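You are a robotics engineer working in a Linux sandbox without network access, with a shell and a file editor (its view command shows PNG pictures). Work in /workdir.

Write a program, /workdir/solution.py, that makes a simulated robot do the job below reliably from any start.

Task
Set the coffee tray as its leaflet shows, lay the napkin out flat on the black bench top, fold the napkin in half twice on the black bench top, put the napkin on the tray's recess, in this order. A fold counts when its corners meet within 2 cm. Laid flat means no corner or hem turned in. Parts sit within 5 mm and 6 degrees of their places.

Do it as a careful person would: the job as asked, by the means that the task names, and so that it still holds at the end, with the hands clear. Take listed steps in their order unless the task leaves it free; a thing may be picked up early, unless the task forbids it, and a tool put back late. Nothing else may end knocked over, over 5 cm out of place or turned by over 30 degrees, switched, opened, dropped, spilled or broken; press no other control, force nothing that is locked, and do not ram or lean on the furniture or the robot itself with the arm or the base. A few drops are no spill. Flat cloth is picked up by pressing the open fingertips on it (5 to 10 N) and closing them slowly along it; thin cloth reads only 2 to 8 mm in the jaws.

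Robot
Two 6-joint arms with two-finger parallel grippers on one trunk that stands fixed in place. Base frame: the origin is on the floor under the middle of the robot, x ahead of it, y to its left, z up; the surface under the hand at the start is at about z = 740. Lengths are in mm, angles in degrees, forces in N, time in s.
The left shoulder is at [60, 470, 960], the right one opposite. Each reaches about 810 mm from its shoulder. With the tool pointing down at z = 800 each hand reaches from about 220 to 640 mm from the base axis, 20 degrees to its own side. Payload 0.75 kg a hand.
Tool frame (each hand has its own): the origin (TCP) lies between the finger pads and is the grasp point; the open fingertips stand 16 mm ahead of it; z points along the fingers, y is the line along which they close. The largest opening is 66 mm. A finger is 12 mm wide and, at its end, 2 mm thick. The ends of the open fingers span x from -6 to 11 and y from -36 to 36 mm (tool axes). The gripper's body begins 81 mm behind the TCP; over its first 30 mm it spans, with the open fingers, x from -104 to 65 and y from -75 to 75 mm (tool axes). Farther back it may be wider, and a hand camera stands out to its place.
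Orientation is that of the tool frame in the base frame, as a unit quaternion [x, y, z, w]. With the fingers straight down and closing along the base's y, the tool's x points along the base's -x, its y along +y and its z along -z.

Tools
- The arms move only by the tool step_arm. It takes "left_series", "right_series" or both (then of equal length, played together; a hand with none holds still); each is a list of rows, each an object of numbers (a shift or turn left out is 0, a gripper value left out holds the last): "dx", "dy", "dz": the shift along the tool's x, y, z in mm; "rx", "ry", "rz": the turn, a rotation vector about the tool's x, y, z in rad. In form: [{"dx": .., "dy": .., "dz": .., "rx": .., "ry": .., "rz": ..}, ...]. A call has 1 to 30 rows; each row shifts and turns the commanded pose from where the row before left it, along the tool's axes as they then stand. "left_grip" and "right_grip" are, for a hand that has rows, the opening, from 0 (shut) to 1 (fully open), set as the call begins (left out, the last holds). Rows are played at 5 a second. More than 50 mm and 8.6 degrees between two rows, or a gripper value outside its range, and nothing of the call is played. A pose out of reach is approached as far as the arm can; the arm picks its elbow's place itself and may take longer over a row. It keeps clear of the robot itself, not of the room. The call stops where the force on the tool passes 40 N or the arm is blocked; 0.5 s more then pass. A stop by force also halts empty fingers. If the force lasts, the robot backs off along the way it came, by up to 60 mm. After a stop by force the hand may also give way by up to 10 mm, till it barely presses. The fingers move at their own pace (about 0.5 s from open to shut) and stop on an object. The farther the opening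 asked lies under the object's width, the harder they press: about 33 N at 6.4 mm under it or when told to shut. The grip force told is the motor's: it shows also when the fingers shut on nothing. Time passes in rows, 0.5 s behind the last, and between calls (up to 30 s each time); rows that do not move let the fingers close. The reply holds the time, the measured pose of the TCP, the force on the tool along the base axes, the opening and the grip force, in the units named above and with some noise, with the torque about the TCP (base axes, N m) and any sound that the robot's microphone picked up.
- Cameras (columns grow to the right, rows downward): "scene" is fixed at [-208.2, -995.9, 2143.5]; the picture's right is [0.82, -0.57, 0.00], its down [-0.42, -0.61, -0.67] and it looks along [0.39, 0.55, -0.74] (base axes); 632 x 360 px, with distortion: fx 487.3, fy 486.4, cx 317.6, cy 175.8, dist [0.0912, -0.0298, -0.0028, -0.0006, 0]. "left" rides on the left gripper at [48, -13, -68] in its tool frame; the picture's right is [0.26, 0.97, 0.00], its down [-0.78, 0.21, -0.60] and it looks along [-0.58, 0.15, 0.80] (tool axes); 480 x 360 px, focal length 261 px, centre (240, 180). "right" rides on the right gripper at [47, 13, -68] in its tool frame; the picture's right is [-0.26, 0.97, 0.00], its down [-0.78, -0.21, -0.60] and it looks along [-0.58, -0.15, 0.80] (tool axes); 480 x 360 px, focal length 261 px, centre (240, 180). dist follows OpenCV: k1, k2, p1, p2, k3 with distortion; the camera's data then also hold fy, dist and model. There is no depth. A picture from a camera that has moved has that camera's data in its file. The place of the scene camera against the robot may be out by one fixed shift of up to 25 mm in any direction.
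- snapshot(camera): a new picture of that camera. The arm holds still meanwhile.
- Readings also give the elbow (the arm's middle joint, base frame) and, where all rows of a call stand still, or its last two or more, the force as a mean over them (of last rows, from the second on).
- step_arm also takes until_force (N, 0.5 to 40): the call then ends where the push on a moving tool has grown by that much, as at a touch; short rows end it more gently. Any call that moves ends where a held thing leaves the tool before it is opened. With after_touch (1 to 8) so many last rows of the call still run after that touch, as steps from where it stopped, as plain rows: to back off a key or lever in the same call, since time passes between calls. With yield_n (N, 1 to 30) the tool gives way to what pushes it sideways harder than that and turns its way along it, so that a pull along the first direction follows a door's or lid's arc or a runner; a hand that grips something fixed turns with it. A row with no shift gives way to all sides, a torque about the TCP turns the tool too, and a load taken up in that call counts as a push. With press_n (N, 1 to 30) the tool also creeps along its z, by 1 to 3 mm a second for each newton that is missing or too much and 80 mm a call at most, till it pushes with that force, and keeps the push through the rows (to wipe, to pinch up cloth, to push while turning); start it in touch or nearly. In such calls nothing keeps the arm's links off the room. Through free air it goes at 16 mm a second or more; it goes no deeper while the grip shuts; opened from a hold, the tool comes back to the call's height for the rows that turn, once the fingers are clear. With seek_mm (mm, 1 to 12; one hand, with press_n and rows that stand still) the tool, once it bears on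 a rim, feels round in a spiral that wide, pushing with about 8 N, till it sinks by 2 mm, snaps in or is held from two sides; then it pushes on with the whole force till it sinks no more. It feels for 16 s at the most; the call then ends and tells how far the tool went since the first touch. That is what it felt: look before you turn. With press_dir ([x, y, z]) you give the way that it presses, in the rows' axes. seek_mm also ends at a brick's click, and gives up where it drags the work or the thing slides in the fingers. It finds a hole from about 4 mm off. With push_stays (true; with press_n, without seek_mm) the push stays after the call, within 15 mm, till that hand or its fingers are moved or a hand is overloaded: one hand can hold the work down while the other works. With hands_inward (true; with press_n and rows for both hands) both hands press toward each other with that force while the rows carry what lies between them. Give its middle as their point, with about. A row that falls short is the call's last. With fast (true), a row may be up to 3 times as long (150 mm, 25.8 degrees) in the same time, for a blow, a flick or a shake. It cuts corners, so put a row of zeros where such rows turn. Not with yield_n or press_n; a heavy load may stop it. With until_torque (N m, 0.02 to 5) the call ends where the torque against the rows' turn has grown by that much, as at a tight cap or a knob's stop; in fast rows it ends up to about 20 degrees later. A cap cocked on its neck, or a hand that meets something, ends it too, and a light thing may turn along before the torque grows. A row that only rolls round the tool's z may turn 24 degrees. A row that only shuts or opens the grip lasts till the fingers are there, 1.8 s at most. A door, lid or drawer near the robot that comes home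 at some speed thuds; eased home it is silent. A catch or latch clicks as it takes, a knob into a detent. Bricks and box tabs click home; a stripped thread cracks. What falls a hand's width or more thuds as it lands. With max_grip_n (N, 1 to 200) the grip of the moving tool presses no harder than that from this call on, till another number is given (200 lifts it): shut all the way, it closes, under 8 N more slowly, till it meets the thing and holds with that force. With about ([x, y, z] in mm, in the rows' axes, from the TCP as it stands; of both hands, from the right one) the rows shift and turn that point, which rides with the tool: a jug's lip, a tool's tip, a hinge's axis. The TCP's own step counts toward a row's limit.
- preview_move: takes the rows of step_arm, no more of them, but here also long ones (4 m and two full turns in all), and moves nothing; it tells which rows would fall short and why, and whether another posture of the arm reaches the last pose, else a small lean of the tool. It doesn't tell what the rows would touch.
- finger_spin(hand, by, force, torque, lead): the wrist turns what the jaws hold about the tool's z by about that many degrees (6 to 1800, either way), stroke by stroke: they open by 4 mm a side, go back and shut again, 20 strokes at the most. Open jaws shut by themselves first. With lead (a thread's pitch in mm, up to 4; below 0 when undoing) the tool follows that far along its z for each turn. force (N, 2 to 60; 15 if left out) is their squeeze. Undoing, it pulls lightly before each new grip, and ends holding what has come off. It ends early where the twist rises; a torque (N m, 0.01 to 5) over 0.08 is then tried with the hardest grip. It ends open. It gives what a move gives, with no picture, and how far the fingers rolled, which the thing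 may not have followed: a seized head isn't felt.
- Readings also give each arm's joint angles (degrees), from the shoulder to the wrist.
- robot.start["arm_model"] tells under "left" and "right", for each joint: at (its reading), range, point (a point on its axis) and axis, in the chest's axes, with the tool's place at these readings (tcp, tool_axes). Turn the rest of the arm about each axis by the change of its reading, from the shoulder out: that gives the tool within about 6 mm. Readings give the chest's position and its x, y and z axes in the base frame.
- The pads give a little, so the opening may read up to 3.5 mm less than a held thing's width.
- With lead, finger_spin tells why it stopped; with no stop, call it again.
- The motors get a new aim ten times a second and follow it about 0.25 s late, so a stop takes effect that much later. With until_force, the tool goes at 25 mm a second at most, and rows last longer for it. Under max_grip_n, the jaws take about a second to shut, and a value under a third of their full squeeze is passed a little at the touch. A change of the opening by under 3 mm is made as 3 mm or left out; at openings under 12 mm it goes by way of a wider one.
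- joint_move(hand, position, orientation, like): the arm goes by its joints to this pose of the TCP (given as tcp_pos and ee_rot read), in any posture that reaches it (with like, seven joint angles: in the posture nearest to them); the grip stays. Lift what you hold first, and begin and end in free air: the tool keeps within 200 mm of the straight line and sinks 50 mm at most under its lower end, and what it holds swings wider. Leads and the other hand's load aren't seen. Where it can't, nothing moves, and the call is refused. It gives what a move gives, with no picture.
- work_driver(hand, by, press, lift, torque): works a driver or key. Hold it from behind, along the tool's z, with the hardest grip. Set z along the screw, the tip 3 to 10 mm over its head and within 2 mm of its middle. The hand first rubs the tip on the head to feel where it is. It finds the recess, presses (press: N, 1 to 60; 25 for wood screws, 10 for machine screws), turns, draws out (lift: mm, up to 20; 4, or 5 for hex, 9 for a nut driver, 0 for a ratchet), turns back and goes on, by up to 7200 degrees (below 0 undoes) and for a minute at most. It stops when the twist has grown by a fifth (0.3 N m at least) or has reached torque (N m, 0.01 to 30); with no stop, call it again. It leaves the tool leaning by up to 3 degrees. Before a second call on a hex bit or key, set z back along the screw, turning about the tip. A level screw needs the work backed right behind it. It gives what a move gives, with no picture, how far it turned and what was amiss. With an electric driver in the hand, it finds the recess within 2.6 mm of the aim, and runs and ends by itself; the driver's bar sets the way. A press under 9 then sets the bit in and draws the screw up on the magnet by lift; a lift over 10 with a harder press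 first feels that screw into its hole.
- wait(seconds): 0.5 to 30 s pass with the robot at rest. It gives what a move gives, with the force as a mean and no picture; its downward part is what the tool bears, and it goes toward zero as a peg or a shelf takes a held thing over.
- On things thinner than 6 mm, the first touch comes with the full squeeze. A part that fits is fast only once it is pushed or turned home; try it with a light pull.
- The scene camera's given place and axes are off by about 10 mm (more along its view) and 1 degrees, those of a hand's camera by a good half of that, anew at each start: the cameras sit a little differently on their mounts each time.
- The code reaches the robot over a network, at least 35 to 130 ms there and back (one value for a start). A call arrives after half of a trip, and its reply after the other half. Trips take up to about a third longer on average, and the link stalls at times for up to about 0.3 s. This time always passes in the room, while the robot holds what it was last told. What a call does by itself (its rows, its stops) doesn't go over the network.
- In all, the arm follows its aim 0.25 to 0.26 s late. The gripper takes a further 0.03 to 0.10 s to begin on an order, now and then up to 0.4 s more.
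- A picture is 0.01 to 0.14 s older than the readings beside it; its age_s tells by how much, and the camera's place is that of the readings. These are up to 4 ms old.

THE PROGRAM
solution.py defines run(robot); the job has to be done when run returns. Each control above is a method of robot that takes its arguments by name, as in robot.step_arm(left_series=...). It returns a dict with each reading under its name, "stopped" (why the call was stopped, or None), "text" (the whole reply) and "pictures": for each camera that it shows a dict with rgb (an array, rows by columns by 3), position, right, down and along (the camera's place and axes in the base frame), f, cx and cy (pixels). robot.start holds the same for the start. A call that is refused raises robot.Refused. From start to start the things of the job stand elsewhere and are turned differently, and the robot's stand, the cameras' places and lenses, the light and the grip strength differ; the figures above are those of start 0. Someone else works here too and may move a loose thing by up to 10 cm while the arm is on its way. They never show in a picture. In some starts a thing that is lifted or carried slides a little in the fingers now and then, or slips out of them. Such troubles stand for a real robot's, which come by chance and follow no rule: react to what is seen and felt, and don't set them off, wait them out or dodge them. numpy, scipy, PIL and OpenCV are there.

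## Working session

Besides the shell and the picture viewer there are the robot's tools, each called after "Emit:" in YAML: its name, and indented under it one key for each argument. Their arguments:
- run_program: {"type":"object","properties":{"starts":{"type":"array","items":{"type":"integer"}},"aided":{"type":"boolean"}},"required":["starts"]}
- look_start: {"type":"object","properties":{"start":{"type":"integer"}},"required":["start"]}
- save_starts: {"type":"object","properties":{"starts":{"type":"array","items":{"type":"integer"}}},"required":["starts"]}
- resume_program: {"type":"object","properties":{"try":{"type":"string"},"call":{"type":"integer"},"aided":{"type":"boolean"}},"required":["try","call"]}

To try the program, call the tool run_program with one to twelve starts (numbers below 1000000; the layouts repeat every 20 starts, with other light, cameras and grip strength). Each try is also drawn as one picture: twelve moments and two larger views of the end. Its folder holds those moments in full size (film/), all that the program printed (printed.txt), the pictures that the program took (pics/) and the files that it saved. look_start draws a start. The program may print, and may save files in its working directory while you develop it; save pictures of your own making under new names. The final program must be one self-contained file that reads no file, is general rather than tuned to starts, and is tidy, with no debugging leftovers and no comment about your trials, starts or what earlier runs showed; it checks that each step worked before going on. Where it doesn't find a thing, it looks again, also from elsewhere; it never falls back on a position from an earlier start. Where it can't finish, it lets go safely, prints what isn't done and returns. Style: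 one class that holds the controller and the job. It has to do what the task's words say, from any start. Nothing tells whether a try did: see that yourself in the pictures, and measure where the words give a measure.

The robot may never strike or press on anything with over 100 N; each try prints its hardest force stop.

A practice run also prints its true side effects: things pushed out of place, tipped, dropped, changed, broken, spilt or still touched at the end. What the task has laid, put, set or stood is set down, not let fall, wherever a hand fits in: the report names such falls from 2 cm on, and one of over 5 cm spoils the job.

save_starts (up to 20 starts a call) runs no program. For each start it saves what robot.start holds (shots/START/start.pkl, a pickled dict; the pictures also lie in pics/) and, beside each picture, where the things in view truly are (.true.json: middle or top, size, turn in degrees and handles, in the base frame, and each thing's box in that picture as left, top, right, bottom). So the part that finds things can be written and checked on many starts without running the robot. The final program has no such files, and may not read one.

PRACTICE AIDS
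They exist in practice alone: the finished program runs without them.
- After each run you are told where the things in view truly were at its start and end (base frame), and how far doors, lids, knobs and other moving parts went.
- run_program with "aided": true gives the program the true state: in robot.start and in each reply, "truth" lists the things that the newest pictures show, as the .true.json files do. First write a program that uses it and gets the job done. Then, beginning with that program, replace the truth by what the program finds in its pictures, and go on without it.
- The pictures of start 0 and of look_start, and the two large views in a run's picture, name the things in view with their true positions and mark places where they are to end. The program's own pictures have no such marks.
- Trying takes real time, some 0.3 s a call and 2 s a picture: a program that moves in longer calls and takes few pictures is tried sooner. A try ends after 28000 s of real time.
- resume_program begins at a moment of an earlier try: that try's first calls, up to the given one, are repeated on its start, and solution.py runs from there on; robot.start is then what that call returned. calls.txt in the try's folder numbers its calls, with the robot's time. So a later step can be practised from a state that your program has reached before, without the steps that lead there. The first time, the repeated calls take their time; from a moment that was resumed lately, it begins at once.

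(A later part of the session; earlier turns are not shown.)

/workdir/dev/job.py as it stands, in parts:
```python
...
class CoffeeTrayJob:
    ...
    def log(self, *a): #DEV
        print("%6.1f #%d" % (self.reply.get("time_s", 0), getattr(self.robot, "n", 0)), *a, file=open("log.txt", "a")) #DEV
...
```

```bash
cd /workdir; python3 - <<'E'
import glob,re,ast,numpy as np
def C(l): return np.array(ast.literal_eval(re.search(r'\[\[.*\]\]',l).group(0)),float)
for d in sorted(glob.glob('runs/11[0-4]_start*')):
    try: L=open(d+'/log.txt').read().split('\n')
    except: continue
    last=None
    for i,l in enumerate(L):
        if 'TRUTH survey' in l: last=l
        if 'MIDLINE' in l and last:
            c=C(last); H=C(l)
            nr=np.argmin(c[:,0]+c[:,1]); fl=(nr+2)%4; o=[(nr+1)%4,(nr+3)%4]; fr=min(o,key=lambda k:c[k,1]); nl=o[0]+o[1]-fr
            idx=[nr,fr,nl,fl]
            R=L[i:i+22]
            g=lambda t:next((x for x in R if t in x),None)
            hang=g('TRUTH hang'); sh=g('SHAPE'); fo=g('TRUTH folded')
            if not(hang and sh): continue
            h=C(hang)[idx]; f=C(fo)[idx]; c=c[idx]
            a=(c[1]-c[0]+c[3]-c[2])[:2]; a/=np.linalg.norm(a); m0=(c[0]+c[1])[:2]/2; m1=(c[2]+c[3])[:2]/2
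            n=np.array([(m1-m0)[1],-(m1-m0)[0]]); n/=np.linalg.norm(n)
            pr=[re.sub(r'\s+',' ',x[14:]) for x in R if ' press ' in x]
            print(d[5:],'aim off',((H-m0)@n).round(),'hang far-near dz R,L',h[1,2]-h[0,2],h[3,2]-h[2,2],'dv',h[1,1]-h[0,1],h[3,1]-h[2,1],'| laid far-near R',(f[1]-f[0])[:2],'L',(f[3]-f[2])[:2], re.sub(r'[^\d. ]','',g('soft')[14:]),re.sub(r'[^\d. ]','',g('firm')[14:]))
            for p in pr: print('       ',p)
E
```

```text
112_start0 aim off [6. 8.] hang far-near dz R,L 3.0 -5.0 dv 3.0 -1.0 | laid far-near R [4. 1.] L [2. 1.]   4.4  2.0   4.4  1.7
        ess right 47.6 [1.69 2.79 5.11] [-6.4, -9.7, 12.9] 89 89 27
        ess left 46.9 [1.4 0.54 2.09] [-0.6, -0.4, 9.6] 89 89 0
112_start10 aim off [6. 6.] hang far-near dz R,L 13.0 -1.0 dv -2.0 -1.0 | laid far-near R [11.  6.] L [3. 3.]   5.1  6.1   5.1  6.1
        ess right 46.5 [2.88 2.02 3.79] [7.9, 8.8, 11.5] 101 95 15
        ess left 46.7 [ 0.69 -0.1 0.9 ] [1.3, 0.1, 11.4] 101 101 0
112_start11 aim off [4. 5.] hang far-near dz R,L 4.0 -2.0 dv 6.0 8.0 | laid far-near R [35.  3.] L [2. 8.]   2.0  2.0   2.0  1.7
        ss right 47.3 [2.05 1.54 5.38] [3.3, 3.2, 8.1] 89 89 30
        ess left 46.9 [ 0.21 -1.09 2.45] [-0.6, 0.0, 14.7] 89 89 0
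        ess left 35.7 [-1.6 -0.58 3.38] [-3.0, 2.8, 9.2] -134 46 0
112_start3 aim off [11.  7.] hang far-near dz R,L 12.0 11.0 dv 19.0 10.0 | laid far-near R [-4. 26.] L [-3. 13.]   4.3  5.8   4.3  5.2
        ess right 46.8 [-0.04 -0.71 1.63] [-8.5, -11.0, 15.2] 87 87 0
        ess left 46.8 [-0.26 0.94 1.69] [-0.7, -0.1, 9.2] 87 87 0
112_start4 aim off [ 2. -7.] hang far-near dz R,L 8.0 -4.0 dv 6.0 18.0 | laid far-near R [-1.  9.] L [24. 17.]   11.9  7.7   4.5  7.7
        ess right 46.9 [1.05 0.87 5.77] [3.2, 4.4, 13.3] 87 87 27
        ess left 46.9 [0.46 0.84 2.22] [1.6, -1.5, 13.2] 87 87 0
112_start6 aim off [ 4. 10.] hang far-near dz R,L 18.0 4.0 dv -12.0 -7.0 | laid far-near R [-17. -13.] L [  3. -10.]   11.5  4.3   4.3  4.3
        ess right 46.8 [1.56 1.38 5.53] [4.9, 5.2, 14.3] 87 87 24
        ess left 47.2 [-0.06 0.47 1.63] [1.7, -1.1, 15.3] 87 87 0
112_start7 aim off [1. 6.] hang far-near dz R,L 11.0 16.0 dv -6.0 -14.0 | laid far-near R [-7. -8.] L [ -7. -12.]   2.2  4.3   2.2  4.3
        ess right 46.8 [-0.45 0.66 4.15] [8.7, 9.3, 9.6] 88 88 21
        ess left 46.6 [0.38 0.89 1.67] [-3.4, 1.4, 9.6] 88 88 0
114_start1 aim off [-0.  1.] hang far-near dz R,L -3.0 -4.0 dv 7.0 11.0 | laid far-near R [19. 12.] L [13. 10.]   6.6  1.8   6.6  1.8
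        ess right 46.5 [1.02 0.17 3.95] [-3.6, -4.6, 8.2] 88 88 24
        ess left 46.9 [ 0.08 -1.01 1.33] [-1.2, -0.1, 11.6] 88 88 0
114_start1 aim off [1. 4.] hang far-near dz R,L 2.0 3.0 dv -5.0 -3.0 | laid far-near R [-1. -1.] L [ 3. -3.]   5.6  3.1   5.6  3.1
        ess right 47.2 [2.16 2.06 3.98] [-5.2, -6.6, 14.5] 89 89 24
        ess left 46.9 [0.99 1.76 1.28] [-2.5, 0.8, 10.5] 89 89 0
114_start14 aim off [5. 4.] hang far-near dz R,L 4.0 6.0 dv -1.0 3.0 | laid far-near R [0. 5.] L [-3.  3.]   2.2  2.2   1.9  2.2
        ess right 45.9 [1.87 3.01 4.77] [-8.8, -8.8, 10.7] 95 95 21
        ess left 46.6 [1.57 0.65 1.28] [-0.8, 0.7, 11.2] 95 95 0
114_start15 aim off [3. 1.] hang far-near dz R,L 9.0 -6.0 dv 0.0 6.0 | laid far-near R [8. 5.] L [2. 3.]   10.5  4.8   3.7  4.4
        ess right 46.6 [2.59 1.3 5.99] [-6.9, -10.3, 8.5] 90 90 33
        ess left 46.9 [ 1.77 -0.48 2.19] [4.5, -0.5, 13.0] 90 90 0
114_start16 aim off [-1.  4.] hang far-near dz R,L 0.0 19.0 dv 3.0 20.0 | laid far-near R [ 8. 16.] L [-15.  16.]   3.4  3.4   3.4  3.4
        ess right 46.8 [-0.18 1.19 3.71] [3.2, 4.4, 13.1] 90 90 9
        ess left 46.2 [0.22 1.26 2.3 ] [-4.1, 3.5, 11.7] 90 90 0
        ess left 36.1 [0.42 1.51 2.99] [-6.9, 5.7, 12.5] -119 -119 0
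114_start16 aim off [1. 5.] hang far-near dz R,L 9.0 24.0 dv 4.0 11.0 | laid far-near R [ 7. 10.] L [-20.   9.]   3.4  1.7   3.4  1.7
        ess right 46.5 [0.48 0.21 2.93] [-7.2, -8.2, 10.7] 93 93 0
        ess left 46.2 [-0.26 1.02 2.48] [2.6, -1.8, 12.9] 93 93 0
114_start17 aim off [-1.  2.] hang far-near dz R,L 5.0 10.0 dv 10.0 11.0 | laid far-near R [14.  9.] L [-1. 14.]   5.1  3.9   1.8  2.3
        ess right 46.5 [0.09 1.53 5.34] [0.6, -0.1, 9.9] 87 87 30
        ess left 47.1 [-0.58 0.43 2.2 ] [-4.6, 1.9, 14.6] 87 87 0
        ess left 36.1 [ 1. -0.88 2.81] [0.1, -0.4, 15.5] -132 48 0
114_start2 aim off [5. 3.] hang far-near dz R,L -4.0 4.0 dv -7.0 -3.0 | laid far-near R [12. -3.] L [ 6. -1.]   4.2  6.1   4.2  6.1
        ess right 46.4 [-2.3 1.73 1.69] [-6.1, -6.6, 10.6] 91 91 0
        ess left 46.8 [ 0.82 -0.13 2.74] [0.2, -0.9, 10.4] 91 91 0
114_start3 aim off [10.  7.] hang far-near dz R,L 9.0 0.0 dv 9.0 4.0 | laid far-near R [ 1. 13.] L [3. 5.]   8.4  5.5   8.4  5.5
        ess right 46.6 [1.48 1.94 3.43] [3.6, 4.5, 10.3] 95 95 12
        ess left 46.9 [2.16 1.04 1.68] [-2.2, 0.1, 12.2] 95 95 0
114_start7 aim off [2. 4.] hang far-near dz R,L 0.0 3.0 dv 10.0 7.0 | laid far-near R [ 6. 10.] L [4. 3.]   1.7  2.4   1.7  2.4
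        ess right 47.0 [-0.93 1.47 3.23] [6.1, 8.4, 12.4] 96 96 15
        ess left 47.0 [-0.48 0.32 1.63] [-2.4, 1.7, 11.6] 96 96 0
```

```bash
cd /workdir; cat src/45_parts_move.py; cat src/40_room.py
```

```text
    # ---------------------------------------------------------------- planning the parts' moves

    @staticmethod
    def grip_pose(name, foot, heading, tilt):
        """Tool pose that holds a part."""
        _, height, depth = PARTS[name].grip
        axes = tool_axes(heading, tilt)
        height += 5 * abs(axes[2, 0]) + depth * abs(axes[2, 2])
        return foot + height * UP - axes @ (TIP - depth * UP), axes

    @staticmethod
    def open_gap(name, play=14.0):
        return min(OPENING, PARTS[name].grip[0] + play)

    def hold_costs(self, hand, part, gap, turned=0.0):
        """How awkward it is to hold a part at each heading (plus `turned`) and tilt; infinite where it cannot be."""
        spec, costs = PARTS[part.name], np.full((len(HEADINGS), len(TILTS)), np.inf)
        if length((part.foot - self.shoulder(hand))[:2]) > 780:
            return costs
        for (i, heading), (k, tilt) in itertools.product(enumerate(HEADINGS + turned), enumerate(TILTS)):
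            position, axes = self.grip_pose(part.name, part.foot, heading, tilt)
            if spec.lug and part.yaw is not None and abs(wrap(heading - part.yaw, 180)) > 42:
                continue
            if self.reaches(hand, position, axes, 4) and self.reaches(hand, position + 70 * UP, axes, 3):
                room = self.clearance(position, axes, gap, (part.name, spec.on), part.foot[2] > BENCH_Z + 3)
                q = self.joints_for(hand, position, axes)
                if room > 3:
                    costs[i, k] = (0.25 * abs(tilt) + 0.4 * max(0, tilt - 20) + 0.03 * abs(q[5]) + 0.05 * abs(q[3])
                                   + 0.5 * max(0, 45 - q[2]) + 60 / room)
        return costs

    def route(self, hand, part, goal, heading, turned, tilt):
        """Tool poses that take a part upright to over its goal, as low over the bench as can be; or None."""
        hull = self.part_hull(part) - part.foot
        hull, shift = np.vstack([hull, hull * [0.5, 0.5, 1]]), goal.foot - part.foot
        shares = np.linspace(0, 1, int(max(length(shift) / 14, abs(turned) / 6)) + 2)
        steps = np.abs(np.arange(len(shares)) - np.arange(len(shares))[:, None])
        best, lowest = None, np.inf
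        for bow in (0, 25, -25, 50, -50, 80, -80):
            feet = part.foot + np.outer(shares, shift) + np.outer(np.sin(np.pi * shares), bow * unit(np.cross(shift, UP)))
            feet[:, 2] = np.r_[part.foot[2] + 9, np.full(len(shares) - 2, BENCH_Z + 9), goal.foot[2] + 22]
            for foot, share in zip(feet, shares):
                room = 0.0
                while room < 7.9 and foot[2] < BENCH_Z + 120 and feet[:, 2].mean() + 0.06 * abs(bow) < lowest:
                    pose = self.grip_pose(part.name, foot, heading + share * turned, tilt)
                    room = min(self.clearance(*pose, PARTS[part.name].grip[0], (part.name,)),
                               self.room_around(foot + hull @ turn("z", share * turned).T, (part.name,)))
                    foot[2] += max(8 - room, 3) * (room < 7.9)
                if room < 7.9:
                    break
            else:
                feet[:, 2] = (feet[:, 2] - 14 * np.maximum(steps - 1, 0)).max(1)
                poses = [self.grip_pose(part.name, foot, heading + share * turned, tilt) for foot, share in zip(feet, shares)]
                smooth = np.abs(np.diff([self.joints_for(hand, *pose) for pose in poses], axis=0)).max() < 30
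                height = feet[:, 2].mean() + 0.06 * abs(bow)
                if height < lowest and smooth and all(self.reaches(hand, *pose, 2) for pose in poses):
                    best, lowest = poses, height
                elif not smooth:
                    break
        return best

    def plan_move(self, part, goal):
        """The best hand, hold and route to move a part to a goal, or None; the goal's yaw may be open."""
        spec, pitch, options = PARTS[part.name], HEADINGS[1] - HEADINGS[0], []
        fixed = goal.yaw is not None and part.yaw is not None
        wanted, period = (wrap(goal.yaw - part.yaw, spec.period), spec.period) if fixed else (0.0, pitch)
        for hand in SIDE:
            taking = self.hold_costs(hand, part, self.open_gap(part.name))
            if np.isfinite(taking).any():
                leaving = self.hold_costs(hand, goal, self.open_gap(part.name, 10), wanted)
                for turned in wanted + period * np.arange(-(270 // period) - 1, 270 // period + 2):
                    costs = taking + np.roll(leaving, -round((turned - wanted) / pitch), 0) + 0.02 * abs(turned)
                    options += [(costs[i, k], hand, HEADINGS[i], turned, TILTS[k]) for i, k in np.argwhere(np.isfinite(costs))]
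        for cost, hand, heading, turned, tilt in sorted(options)[:40]:
            poses = self.route(hand, part, goal, heading, turned, tilt)
            if poses:
                return Record(part=part, goal=goal, hand=hand, heading=heading, turned=turned, tilt=tilt, poses=poses, cost=cost)
        return None

    def place_of(self, name):
        """A part as it is to stand on the tray."""
        spec = PARTS[name]
        return self.upright(name, self.on_tray([*SEATS[spec.on or name][:2], spec.foot]),
                            None if spec.yaw is None else spec.yaw + self.estimate[TRAY_POSE][2])

    def plan_relay(self, part):
        """A move of a part into the recess, from where it can reach its own place; or None."""
        place = self.place_of(part.name)
        for u, v in ((-100, 0), (-100, -55), (-100, 55), (-30, -50), (-30, 50)):
            foot = self.on_tray([u, v, RECESS_Z])
            if all(length(other.foot - foot) > 70 for other in self.parts.values()):
                for yaw in (place.yaw, None) if PARTS[part.name].lug else (None,):
                    plan = self.plan_move(part, self.upright(part.name, foot, yaw))
                    if plan:
                        plan.goal.yaw = None if part.yaw is None else part.yaw + plan.turned
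                        onward = self.plan_move(plan.goal, place)
                        if onward:
                            plan.cost = max(plan.cost, onward.cost) + 15
                            return plan
        return None

    def next_move(self, name):
        """The move that brings a part on: to its place, into the recess, or a neighbour out of its way."""
        part, place = self.parts[name], self.place_of(name)
        plans = [self.plan_move(part, place)]
        if plans[0] is None or plans[0].cost > 45:
            plans.append(self.plan_relay(part))
        if any(plans):
            return min(filter(None, plans), key=lambda plan: plan.cost)
        loose = [other for other in self.parts.values() if other is not part and other.name not in self.done]
        loose = [other for other in loose if length(other.foot - part.foot) < 160]
        known, blocks = self.parts, {}
        for other in loose:
            self.parts = {key: value for key, value in known.items() if value is not other}
            blocks[other.name] = any(np.isfinite(self.hold_costs(hand, part, self.open_gap(name))).any() for hand in SIDE)
        self.parts = known
        loose.sort(key=lambda other: (not blocks[other.name], length(other.foot - part.foot)))
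        return next(filter(None, map(self.plan_relay, loose)), None)

    # ---------------------------------------------------------------- moving the parts

    def holds_part(self, hand, name):
        return abs(self.gap[hand] + 1 - PARTS[name].grip[0]) < 4.5

    def pick(self, plan):
        """Looks at a part once more from just over it, and grips it; tells how it sits in the tool, or None."""
        hand, part, spec = plan.hand, plan.part, PARTS[plan.part.name]
        position, axes = self.grip_pose(part.name, part.foot, plan.heading, plan.tilt)
        above, gap = (spec.height - spec.grip[1] + 20) * UP, self.open_gap(part.name)
        self.use(hand)
        self.swing_to(hand, position + above + 35 * UP, axes, gap=OPENING)
        self.line_to(hand, position + above, axes, rest=3)
        seen = self.measure(part, [self.snap(hand)], 7.0)
        self.check_parts() #DEV
        if seen is None or (spec.lug and None not in (seen.yaw, part.yaw) and abs(wrap(seen.yaw - part.yaw)) > 25):
            self.line_to(hand, position + above + 40 * UP, axes)
            return None
        if seen.yaw is None or (part.yaw is not None and abs(wrap(seen.yaw - part.yaw, spec.period)) > 12):
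            seen.yaw = part.yaw
        self.parts[part.name] = seen
        position, axes = self.grip_pose(part.name, seen.foot, plan.heading, plan.tilt)
        self.line_to(hand, position + above - 12 * UP, axes, gap=gap, rest=3)
        self.settle(hand, position + above - 12 * UP, axes, TIP, within=(1.5, 4, 1.5), tries=3)
        if self.line_to(hand, position + UP, axes, step=6, rest=3):
            self.settle(hand, position, axes, TIP, within=(1.5, 1.2, 1.5), tries=3)
            self.log("at", self.tip(hand) - position - axes @ TIP, len(self.trace)); self.trace = []; grasp = self.pose(hand) #DEV
            self.set_gap(hand, 0, max_grip_n=GRIP)
            self.set_gap(hand, 0)
            self.log("gripped", self.gap[hand], self.reply[hand + "_gripper_force"], self.pose(hand)[0] - grasp[0]) #DEV
            if self.holds_part(hand, part.name):
                position, axes = self.pose(hand)
                return Record(name=part.name, foot=(seen.foot - position) @ axes * [1, 0, 1],
                              axes=axes.T @ turn("z", seen.yaw or 0.0), turned=seen.yaw is not None)
        self.release(hand, gap)
        return None

    def release(self, hand, gap):
        """Opens the fingers and lifts them straight off."""
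        self.set_gap(hand, gap)
        position, axes = self.pose(hand)
        self.line_to(hand, position + 60 * UP, axes, step=15, rest=3)

    def held_part(self, hold, view):
        """The part in the fingers as a picture shows it; the hold is corrected if it has slid."""
        position, axes = view.tool
        now = axes @ hold.axes
        guess = Record(name=hold.name, foot=position + axes @ hold.foot, lean=np.degrees([-now[1, 2], now[0, 2]]),
                       yaw=bearing(now[:, 0]) if hold.turned else None)
        doubt = [3, 0.5, 1, 0.1, 0.1] if PARTS[hold.name].bulge else [3, 0.5, 3, 0.7, 4]
        part = self.fit_rim(guess, [view], doubt, 4.0, bearing(axes[:, 1]) - 90)
        self.log("in hand", hold.name, "%.2f/%d" % (part.share, part.shown), (part.foot - guess.foot) @ axes, part.lean - guess.lean, "true", self.miss_of(guess)) #DEV
        slid = max(length(part.foot - guess.foot) / 3.2, length(part.lean - guess.lean) / 5.5)
        if part.share < 0.55 or slid < 1 + 0.1 * PARTS[hold.name].skirt:
            return guess
        hold.foot = (part.foot - position) @ axes
        hold.axes = axes.T @ spin([*part.lean, 0.0]) @ turn("z", bearing(now[:, 0]))
        return part

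    def set_down(self, hand, hold, goal):
        """Lowers a held part onto its goal, and feels for the seat if it stays on the edge."""
        yaw = bearing(self.pose(hand)[1] @ hold.axes[:, 0])
        if goal.yaw is not None and hold.turned:
            yaw += wrap(goal.yaw - yaw, PARTS[hold.name].period)
        axes = turn("z", yaw) @ hold.axes.T
        position = goal.foot - axes @ hold.foot

        def left():
            now, now_axes = self.pose(hand)
            return now + now_axes @ hold.foot - goal.foot

        self.line_to(hand, position + 12 * UP, axes, step=8, rest=3)
        self.settle(hand, position + 11 * UP, axes, hold.foot, within=(0.8, 2.5, 1.2))
        self.log("over", left(), len(self.trace)); self.trace = [] #DEV
        self.line_to(hand, position - 1.5 * UP, axes, step=2.5, rest=4)
        self.log("down", left(), self.reply[hand + "_ft_force"]) #DEV
        if left()[2] > 3:
            self.settle(hand, position - UP, axes, hold.foot, within=(1.0, 3.5, 3), tries=2)
            self.log("again", left(), self.reply[hand + "_ft_force"]) #DEV
        if left()[2] > 3.5:
            self.note(self.robot.step_arm(**{hand + "_series": [{}] * 3}, press_n=6, seek_mm=4, press_dir=(-axes[2]).tolist()))
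            self.command[hand] = self.reading[hand]
            self.adrift.add(hand)
            self.log("seek", left(), self.reply[hand + "_ft_force"], self.reply["stopped"], [v for k, v in self.reply.items() if "since" in k]) #DEV

    def move_part(self, plan):
        """Carries out a planned move; tells whether the part was let go at its goal."""
        hand, name, goal = plan.hand, plan.part.name, plan.goal
        self.log("MOVE", name, hand, plan.heading, plan.tilt, round(plan.turned), "lift", round(max(p[0][2] for p in plan.poses) - self.grip_pose(name, plan.part.foot, 0, plan.tilt)[0][2]), "cost", round(plan.cost), goal.foot.round()) #DEV
        hold = self.pick(plan)
        if hold is None:
            return False
        del self.parts[name]
        path = self.straight(hand, self.pose(hand), plan.poses[0], 12) + [self.joints_for(hand, *pose) for pose in plan.poses[1:]]
        self.follow({hand: path}, rest=3)
        if not self.holds_part(hand, name):
            self.log("LOST", self.gap, self.reply["stopped"]) #DEV
            self.release(hand, self.gap[hand])
            return False
        view, tray = self.snap(hand), self.estimate[TRAY_POSE]
        self.parts[name] = self.held_part(hold, view)
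        self.calibrate(view, drift=0.5)
        self.log("tray", getattr(view, "fit", None), self.estimate[TRAY_POSE] - tray) #DEV
        goal.foot = self.on_tray(self.to_tray(goal.foot, tray))
        self.set_down(hand, hold, goal)
        held = self.holds_part(hand, name)
        self.release(hand, self.open_gap(name, 10))
        self.parts[name] = goal
        return held

    def sits_right(self, name, views, leeway=1.0):
        """Whether the pictures show a part on its place; its entry is brought up to date."""
        place, spec = self.place_of(name), PARTS[name]
        part = self.measure(place, views, 12.0)
        if part is None:
            return False
        self.parts[name] = part
        free = self.fit_rim(part, views, [3, 3, 3, 0.1, 0.1] if spec.bulge else [3, 3, 3, 8, 8])
        turned = 0.0 if part.yaw is None else wrap(part.yaw - place.yaw, spec.period)
        self.log("CHECK", name, (part.foot - place.foot)[:2], "free", free.foot - place.foot, free.lean, "%.2f" % free.share, round(turned, 1), "true", self.miss_of(place)) #DEV
        return max(length(part.foot - place.foot) / 3.8, length(free.lean) / (5 + 0.3 * spec.skirt),
                   abs(turned) / (4.5 if spec.lug else 7.0)) < leeway

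    def look_at_tray(self, hand, target, distance, asides=(-30, 30)):
        """Pictures, from different sides, of a place on the tray."""
        self.use(hand)
        outward = bearing(target - self.shoulder(hand))
        views = [self.look_down(hand, target, distance, outward + aside) for aside in asides]
        for view in views:
            self.calibrate(view, 2.0 if view is views[0] else 0.1)
        return views

    def inspect(self, name, hand, leeway):
        """Whether a part is on its place, by two looks if need be; its entry is dropped if neither shows it."""
        supposed = self.parts[name] = self.place_of(name)
        target, other = supposed.foot + 20 * UP, OTHER[hand]
        looks = [(hand, (-30, 30)), (other if length(target - self.shoulder(other)) < 790 else hand, (-60, 0, 60))]
        if any(self.sits_right(name, self.look_at_tray(eye, target, 215, asides), leeway) for eye, asides in looks):
            return True
        if self.parts[name] is supposed:
            del self.parts[name]
        return False

    def set_part(self, name):
        """Brings one part to its place, whatever comes between."""
        for attempt in range(9):
            plan = self.next_move(name) if name in self.parts else None
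            if plan is None or not self.move_part(plan):
                self.survey_parts(15.0 * (attempt % 3 - 1))
            elif plan.part.name == name and length(plan.goal.foot - self.place_of(name).foot) < 10:
                if self.inspect(name, plan.hand, 1 + 0.05 * attempt):
                    self.done.append(name)
                    return
        raise self.Trouble("the %s could not be set" % name)

    def set_tray(self):
        """Sets all parts in the leaflet's order, then looks them over and sets again what has been disturbed."""
        self.survey_parts()
        for name in PARTS:
            self.set_part(name)
            self.mark(name) #DEV
        carriers = [spec.on for spec in PARTS.values()]
        views = self.look_at_tray("right", self.on_tray([95.0, 0.0, RIM_Z + 20]), 270)
        for name in PARTS:
            if name not in carriers and not self.sits_right(name, views):
                self.done.remove(name)
                if self.inspect(name, "right", 1.25):
                    self.done.append(name)
                else:
                    self.set_part(name)
            self.parts[name] = self.place_of(name)

    # ---------------------------------------------------------------- keeping clear

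    @staticmethod
    def skin(corners, pitch):
        """Points on the faces of a six-sided piece, given by its corners in the order of `box_corners`."""
        cube = corners.reshape(2, 2, 2, 3)
        counts = [int(length(np.diff(cube, axis=k)).max() / pitch) + 2 for k in range(3)]
        shares = np.stack(np.meshgrid(*[np.linspace(0, 1, n) for n in counts], indexing="ij"), -1).reshape(-1, 3)
        shares = shares[np.any((shares == 0) | (shares == 1), 1)]
        a, b, c = (np.stack([1 - share, share], 1) for share in shares.T)
        return np.einsum("ni,nj,nk,ijkl->nl", a, b, c, cube)

    def gripper_skin(self, gap):
        """Points on the gripper's surface in the tool frame: those of the fingers, and those of the body."""
        key = round(gap)
        if key not in self.skins:
            self.skins[key] = (np.vstack([self.skin(piece, 7.0) for piece in self.finger_pieces(key)]),
                               np.vstack([self.skin(box_corners(*box), 14.0) for box in BODY_BOXES]))
        return self.skins[key]

    def room_around(self, points, spared=(), tray=True):
        """Least distance of these points from the fixtures, the tray and all parts but the spared ones."""
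        if not self.estimate[TRAY_POSE].any():
            return np.inf
        u, v, z = self.to_tray(points, self.bench).T
        room = min((WALL_U - u).min(), np.maximum(v - CLUTTER_V, z - CLUTTER_Z).min(),
                   *(np.maximum(0.89 * (foot - u) + 0.45 * (z - BENCH_Z), side * (end - v)).min() for foot, end, side in LEAFLETS))
        if tray:
            local = self.to_tray(points)
            rim = np.where(local[:, 0] > PLATE_U + 3, PLATE_Z, RIM_Z)
            room = min(room, np.maximum((np.abs(local[:, :2]) - TRAY_HALF).max(1), z - rim).min())
        for name, part in self.parts.items():
            if name not in spared:
                room = min(room, self.distance_to(self.posts(part), points))
        return room

    def clearance(self, position, axes, gap, spared=(), over_tray=False):
        """Room around the gripper; its fingers may come near the spared parts, the bench and, if so told, the tray."""
        fingers, body = (position + points @ axes.T for points in self.gripper_skin(gap))
        return min(self.room_around(fingers, spared, not over_tray), self.room_around(body), body[:, 2].min() - BENCH_Z)

    def room_beside(self, hand, position, axes):
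        """Distance of a gripper at this pose from the other gripper, its wrist included."""
        other = OTHER[hand]
        there, there_axes = self.pose(other)
        if length(position - 120 * axes[:, 2] - there + 120 * there_axes[:, 2]) > 380:
            return np.inf
        points = (position + np.vstack(self.gripper_skin(OPENING)) @ axes.T - there) @ there_axes
        boxes = [(piece.min(0), piece.max(0)) for piece in self.finger_pieces(self.gap[other])] + list(BODY_BOXES)
        return min(length(np.maximum(np.maximum(low - points, points - high), 0)).min() for low, high in boxes)

    @staticmethod
    def posts(part):
        """Upright cylinders that hold a part, each as x, y, radius and top."""
        spec = PARTS[part.name]
        posts = [[*part.foot[:2], spec.radius, part.foot[2] + spec.height]]
        if spec.lug and part.yaw is None:
            posts[0][2] = sum(spec.lug)
        elif spec.lug:
            posts.append([*(part.foot + spec.lug[0] * direction(part.yaw))[:2], spec.lug[1], posts[0][3]])
        return np.array(posts)

    @staticmethod
    def distance_to(posts, points):
        return min(np.maximum(np.hypot(points[:, 0] - x, points[:, 1] - y) - radius, points[:, 2] - top).min()
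                   for x, y, radius, top in posts)

    def part_hull(self, part):
        """Points around a part."""
        ring = direction(np.arange(0, 360, 30))
        return np.vstack([[x, y, z] + 1.04 * radius * ring for x, y, radius, top in self.posts(part)
                          for z in (part.foot[2], top)])
```

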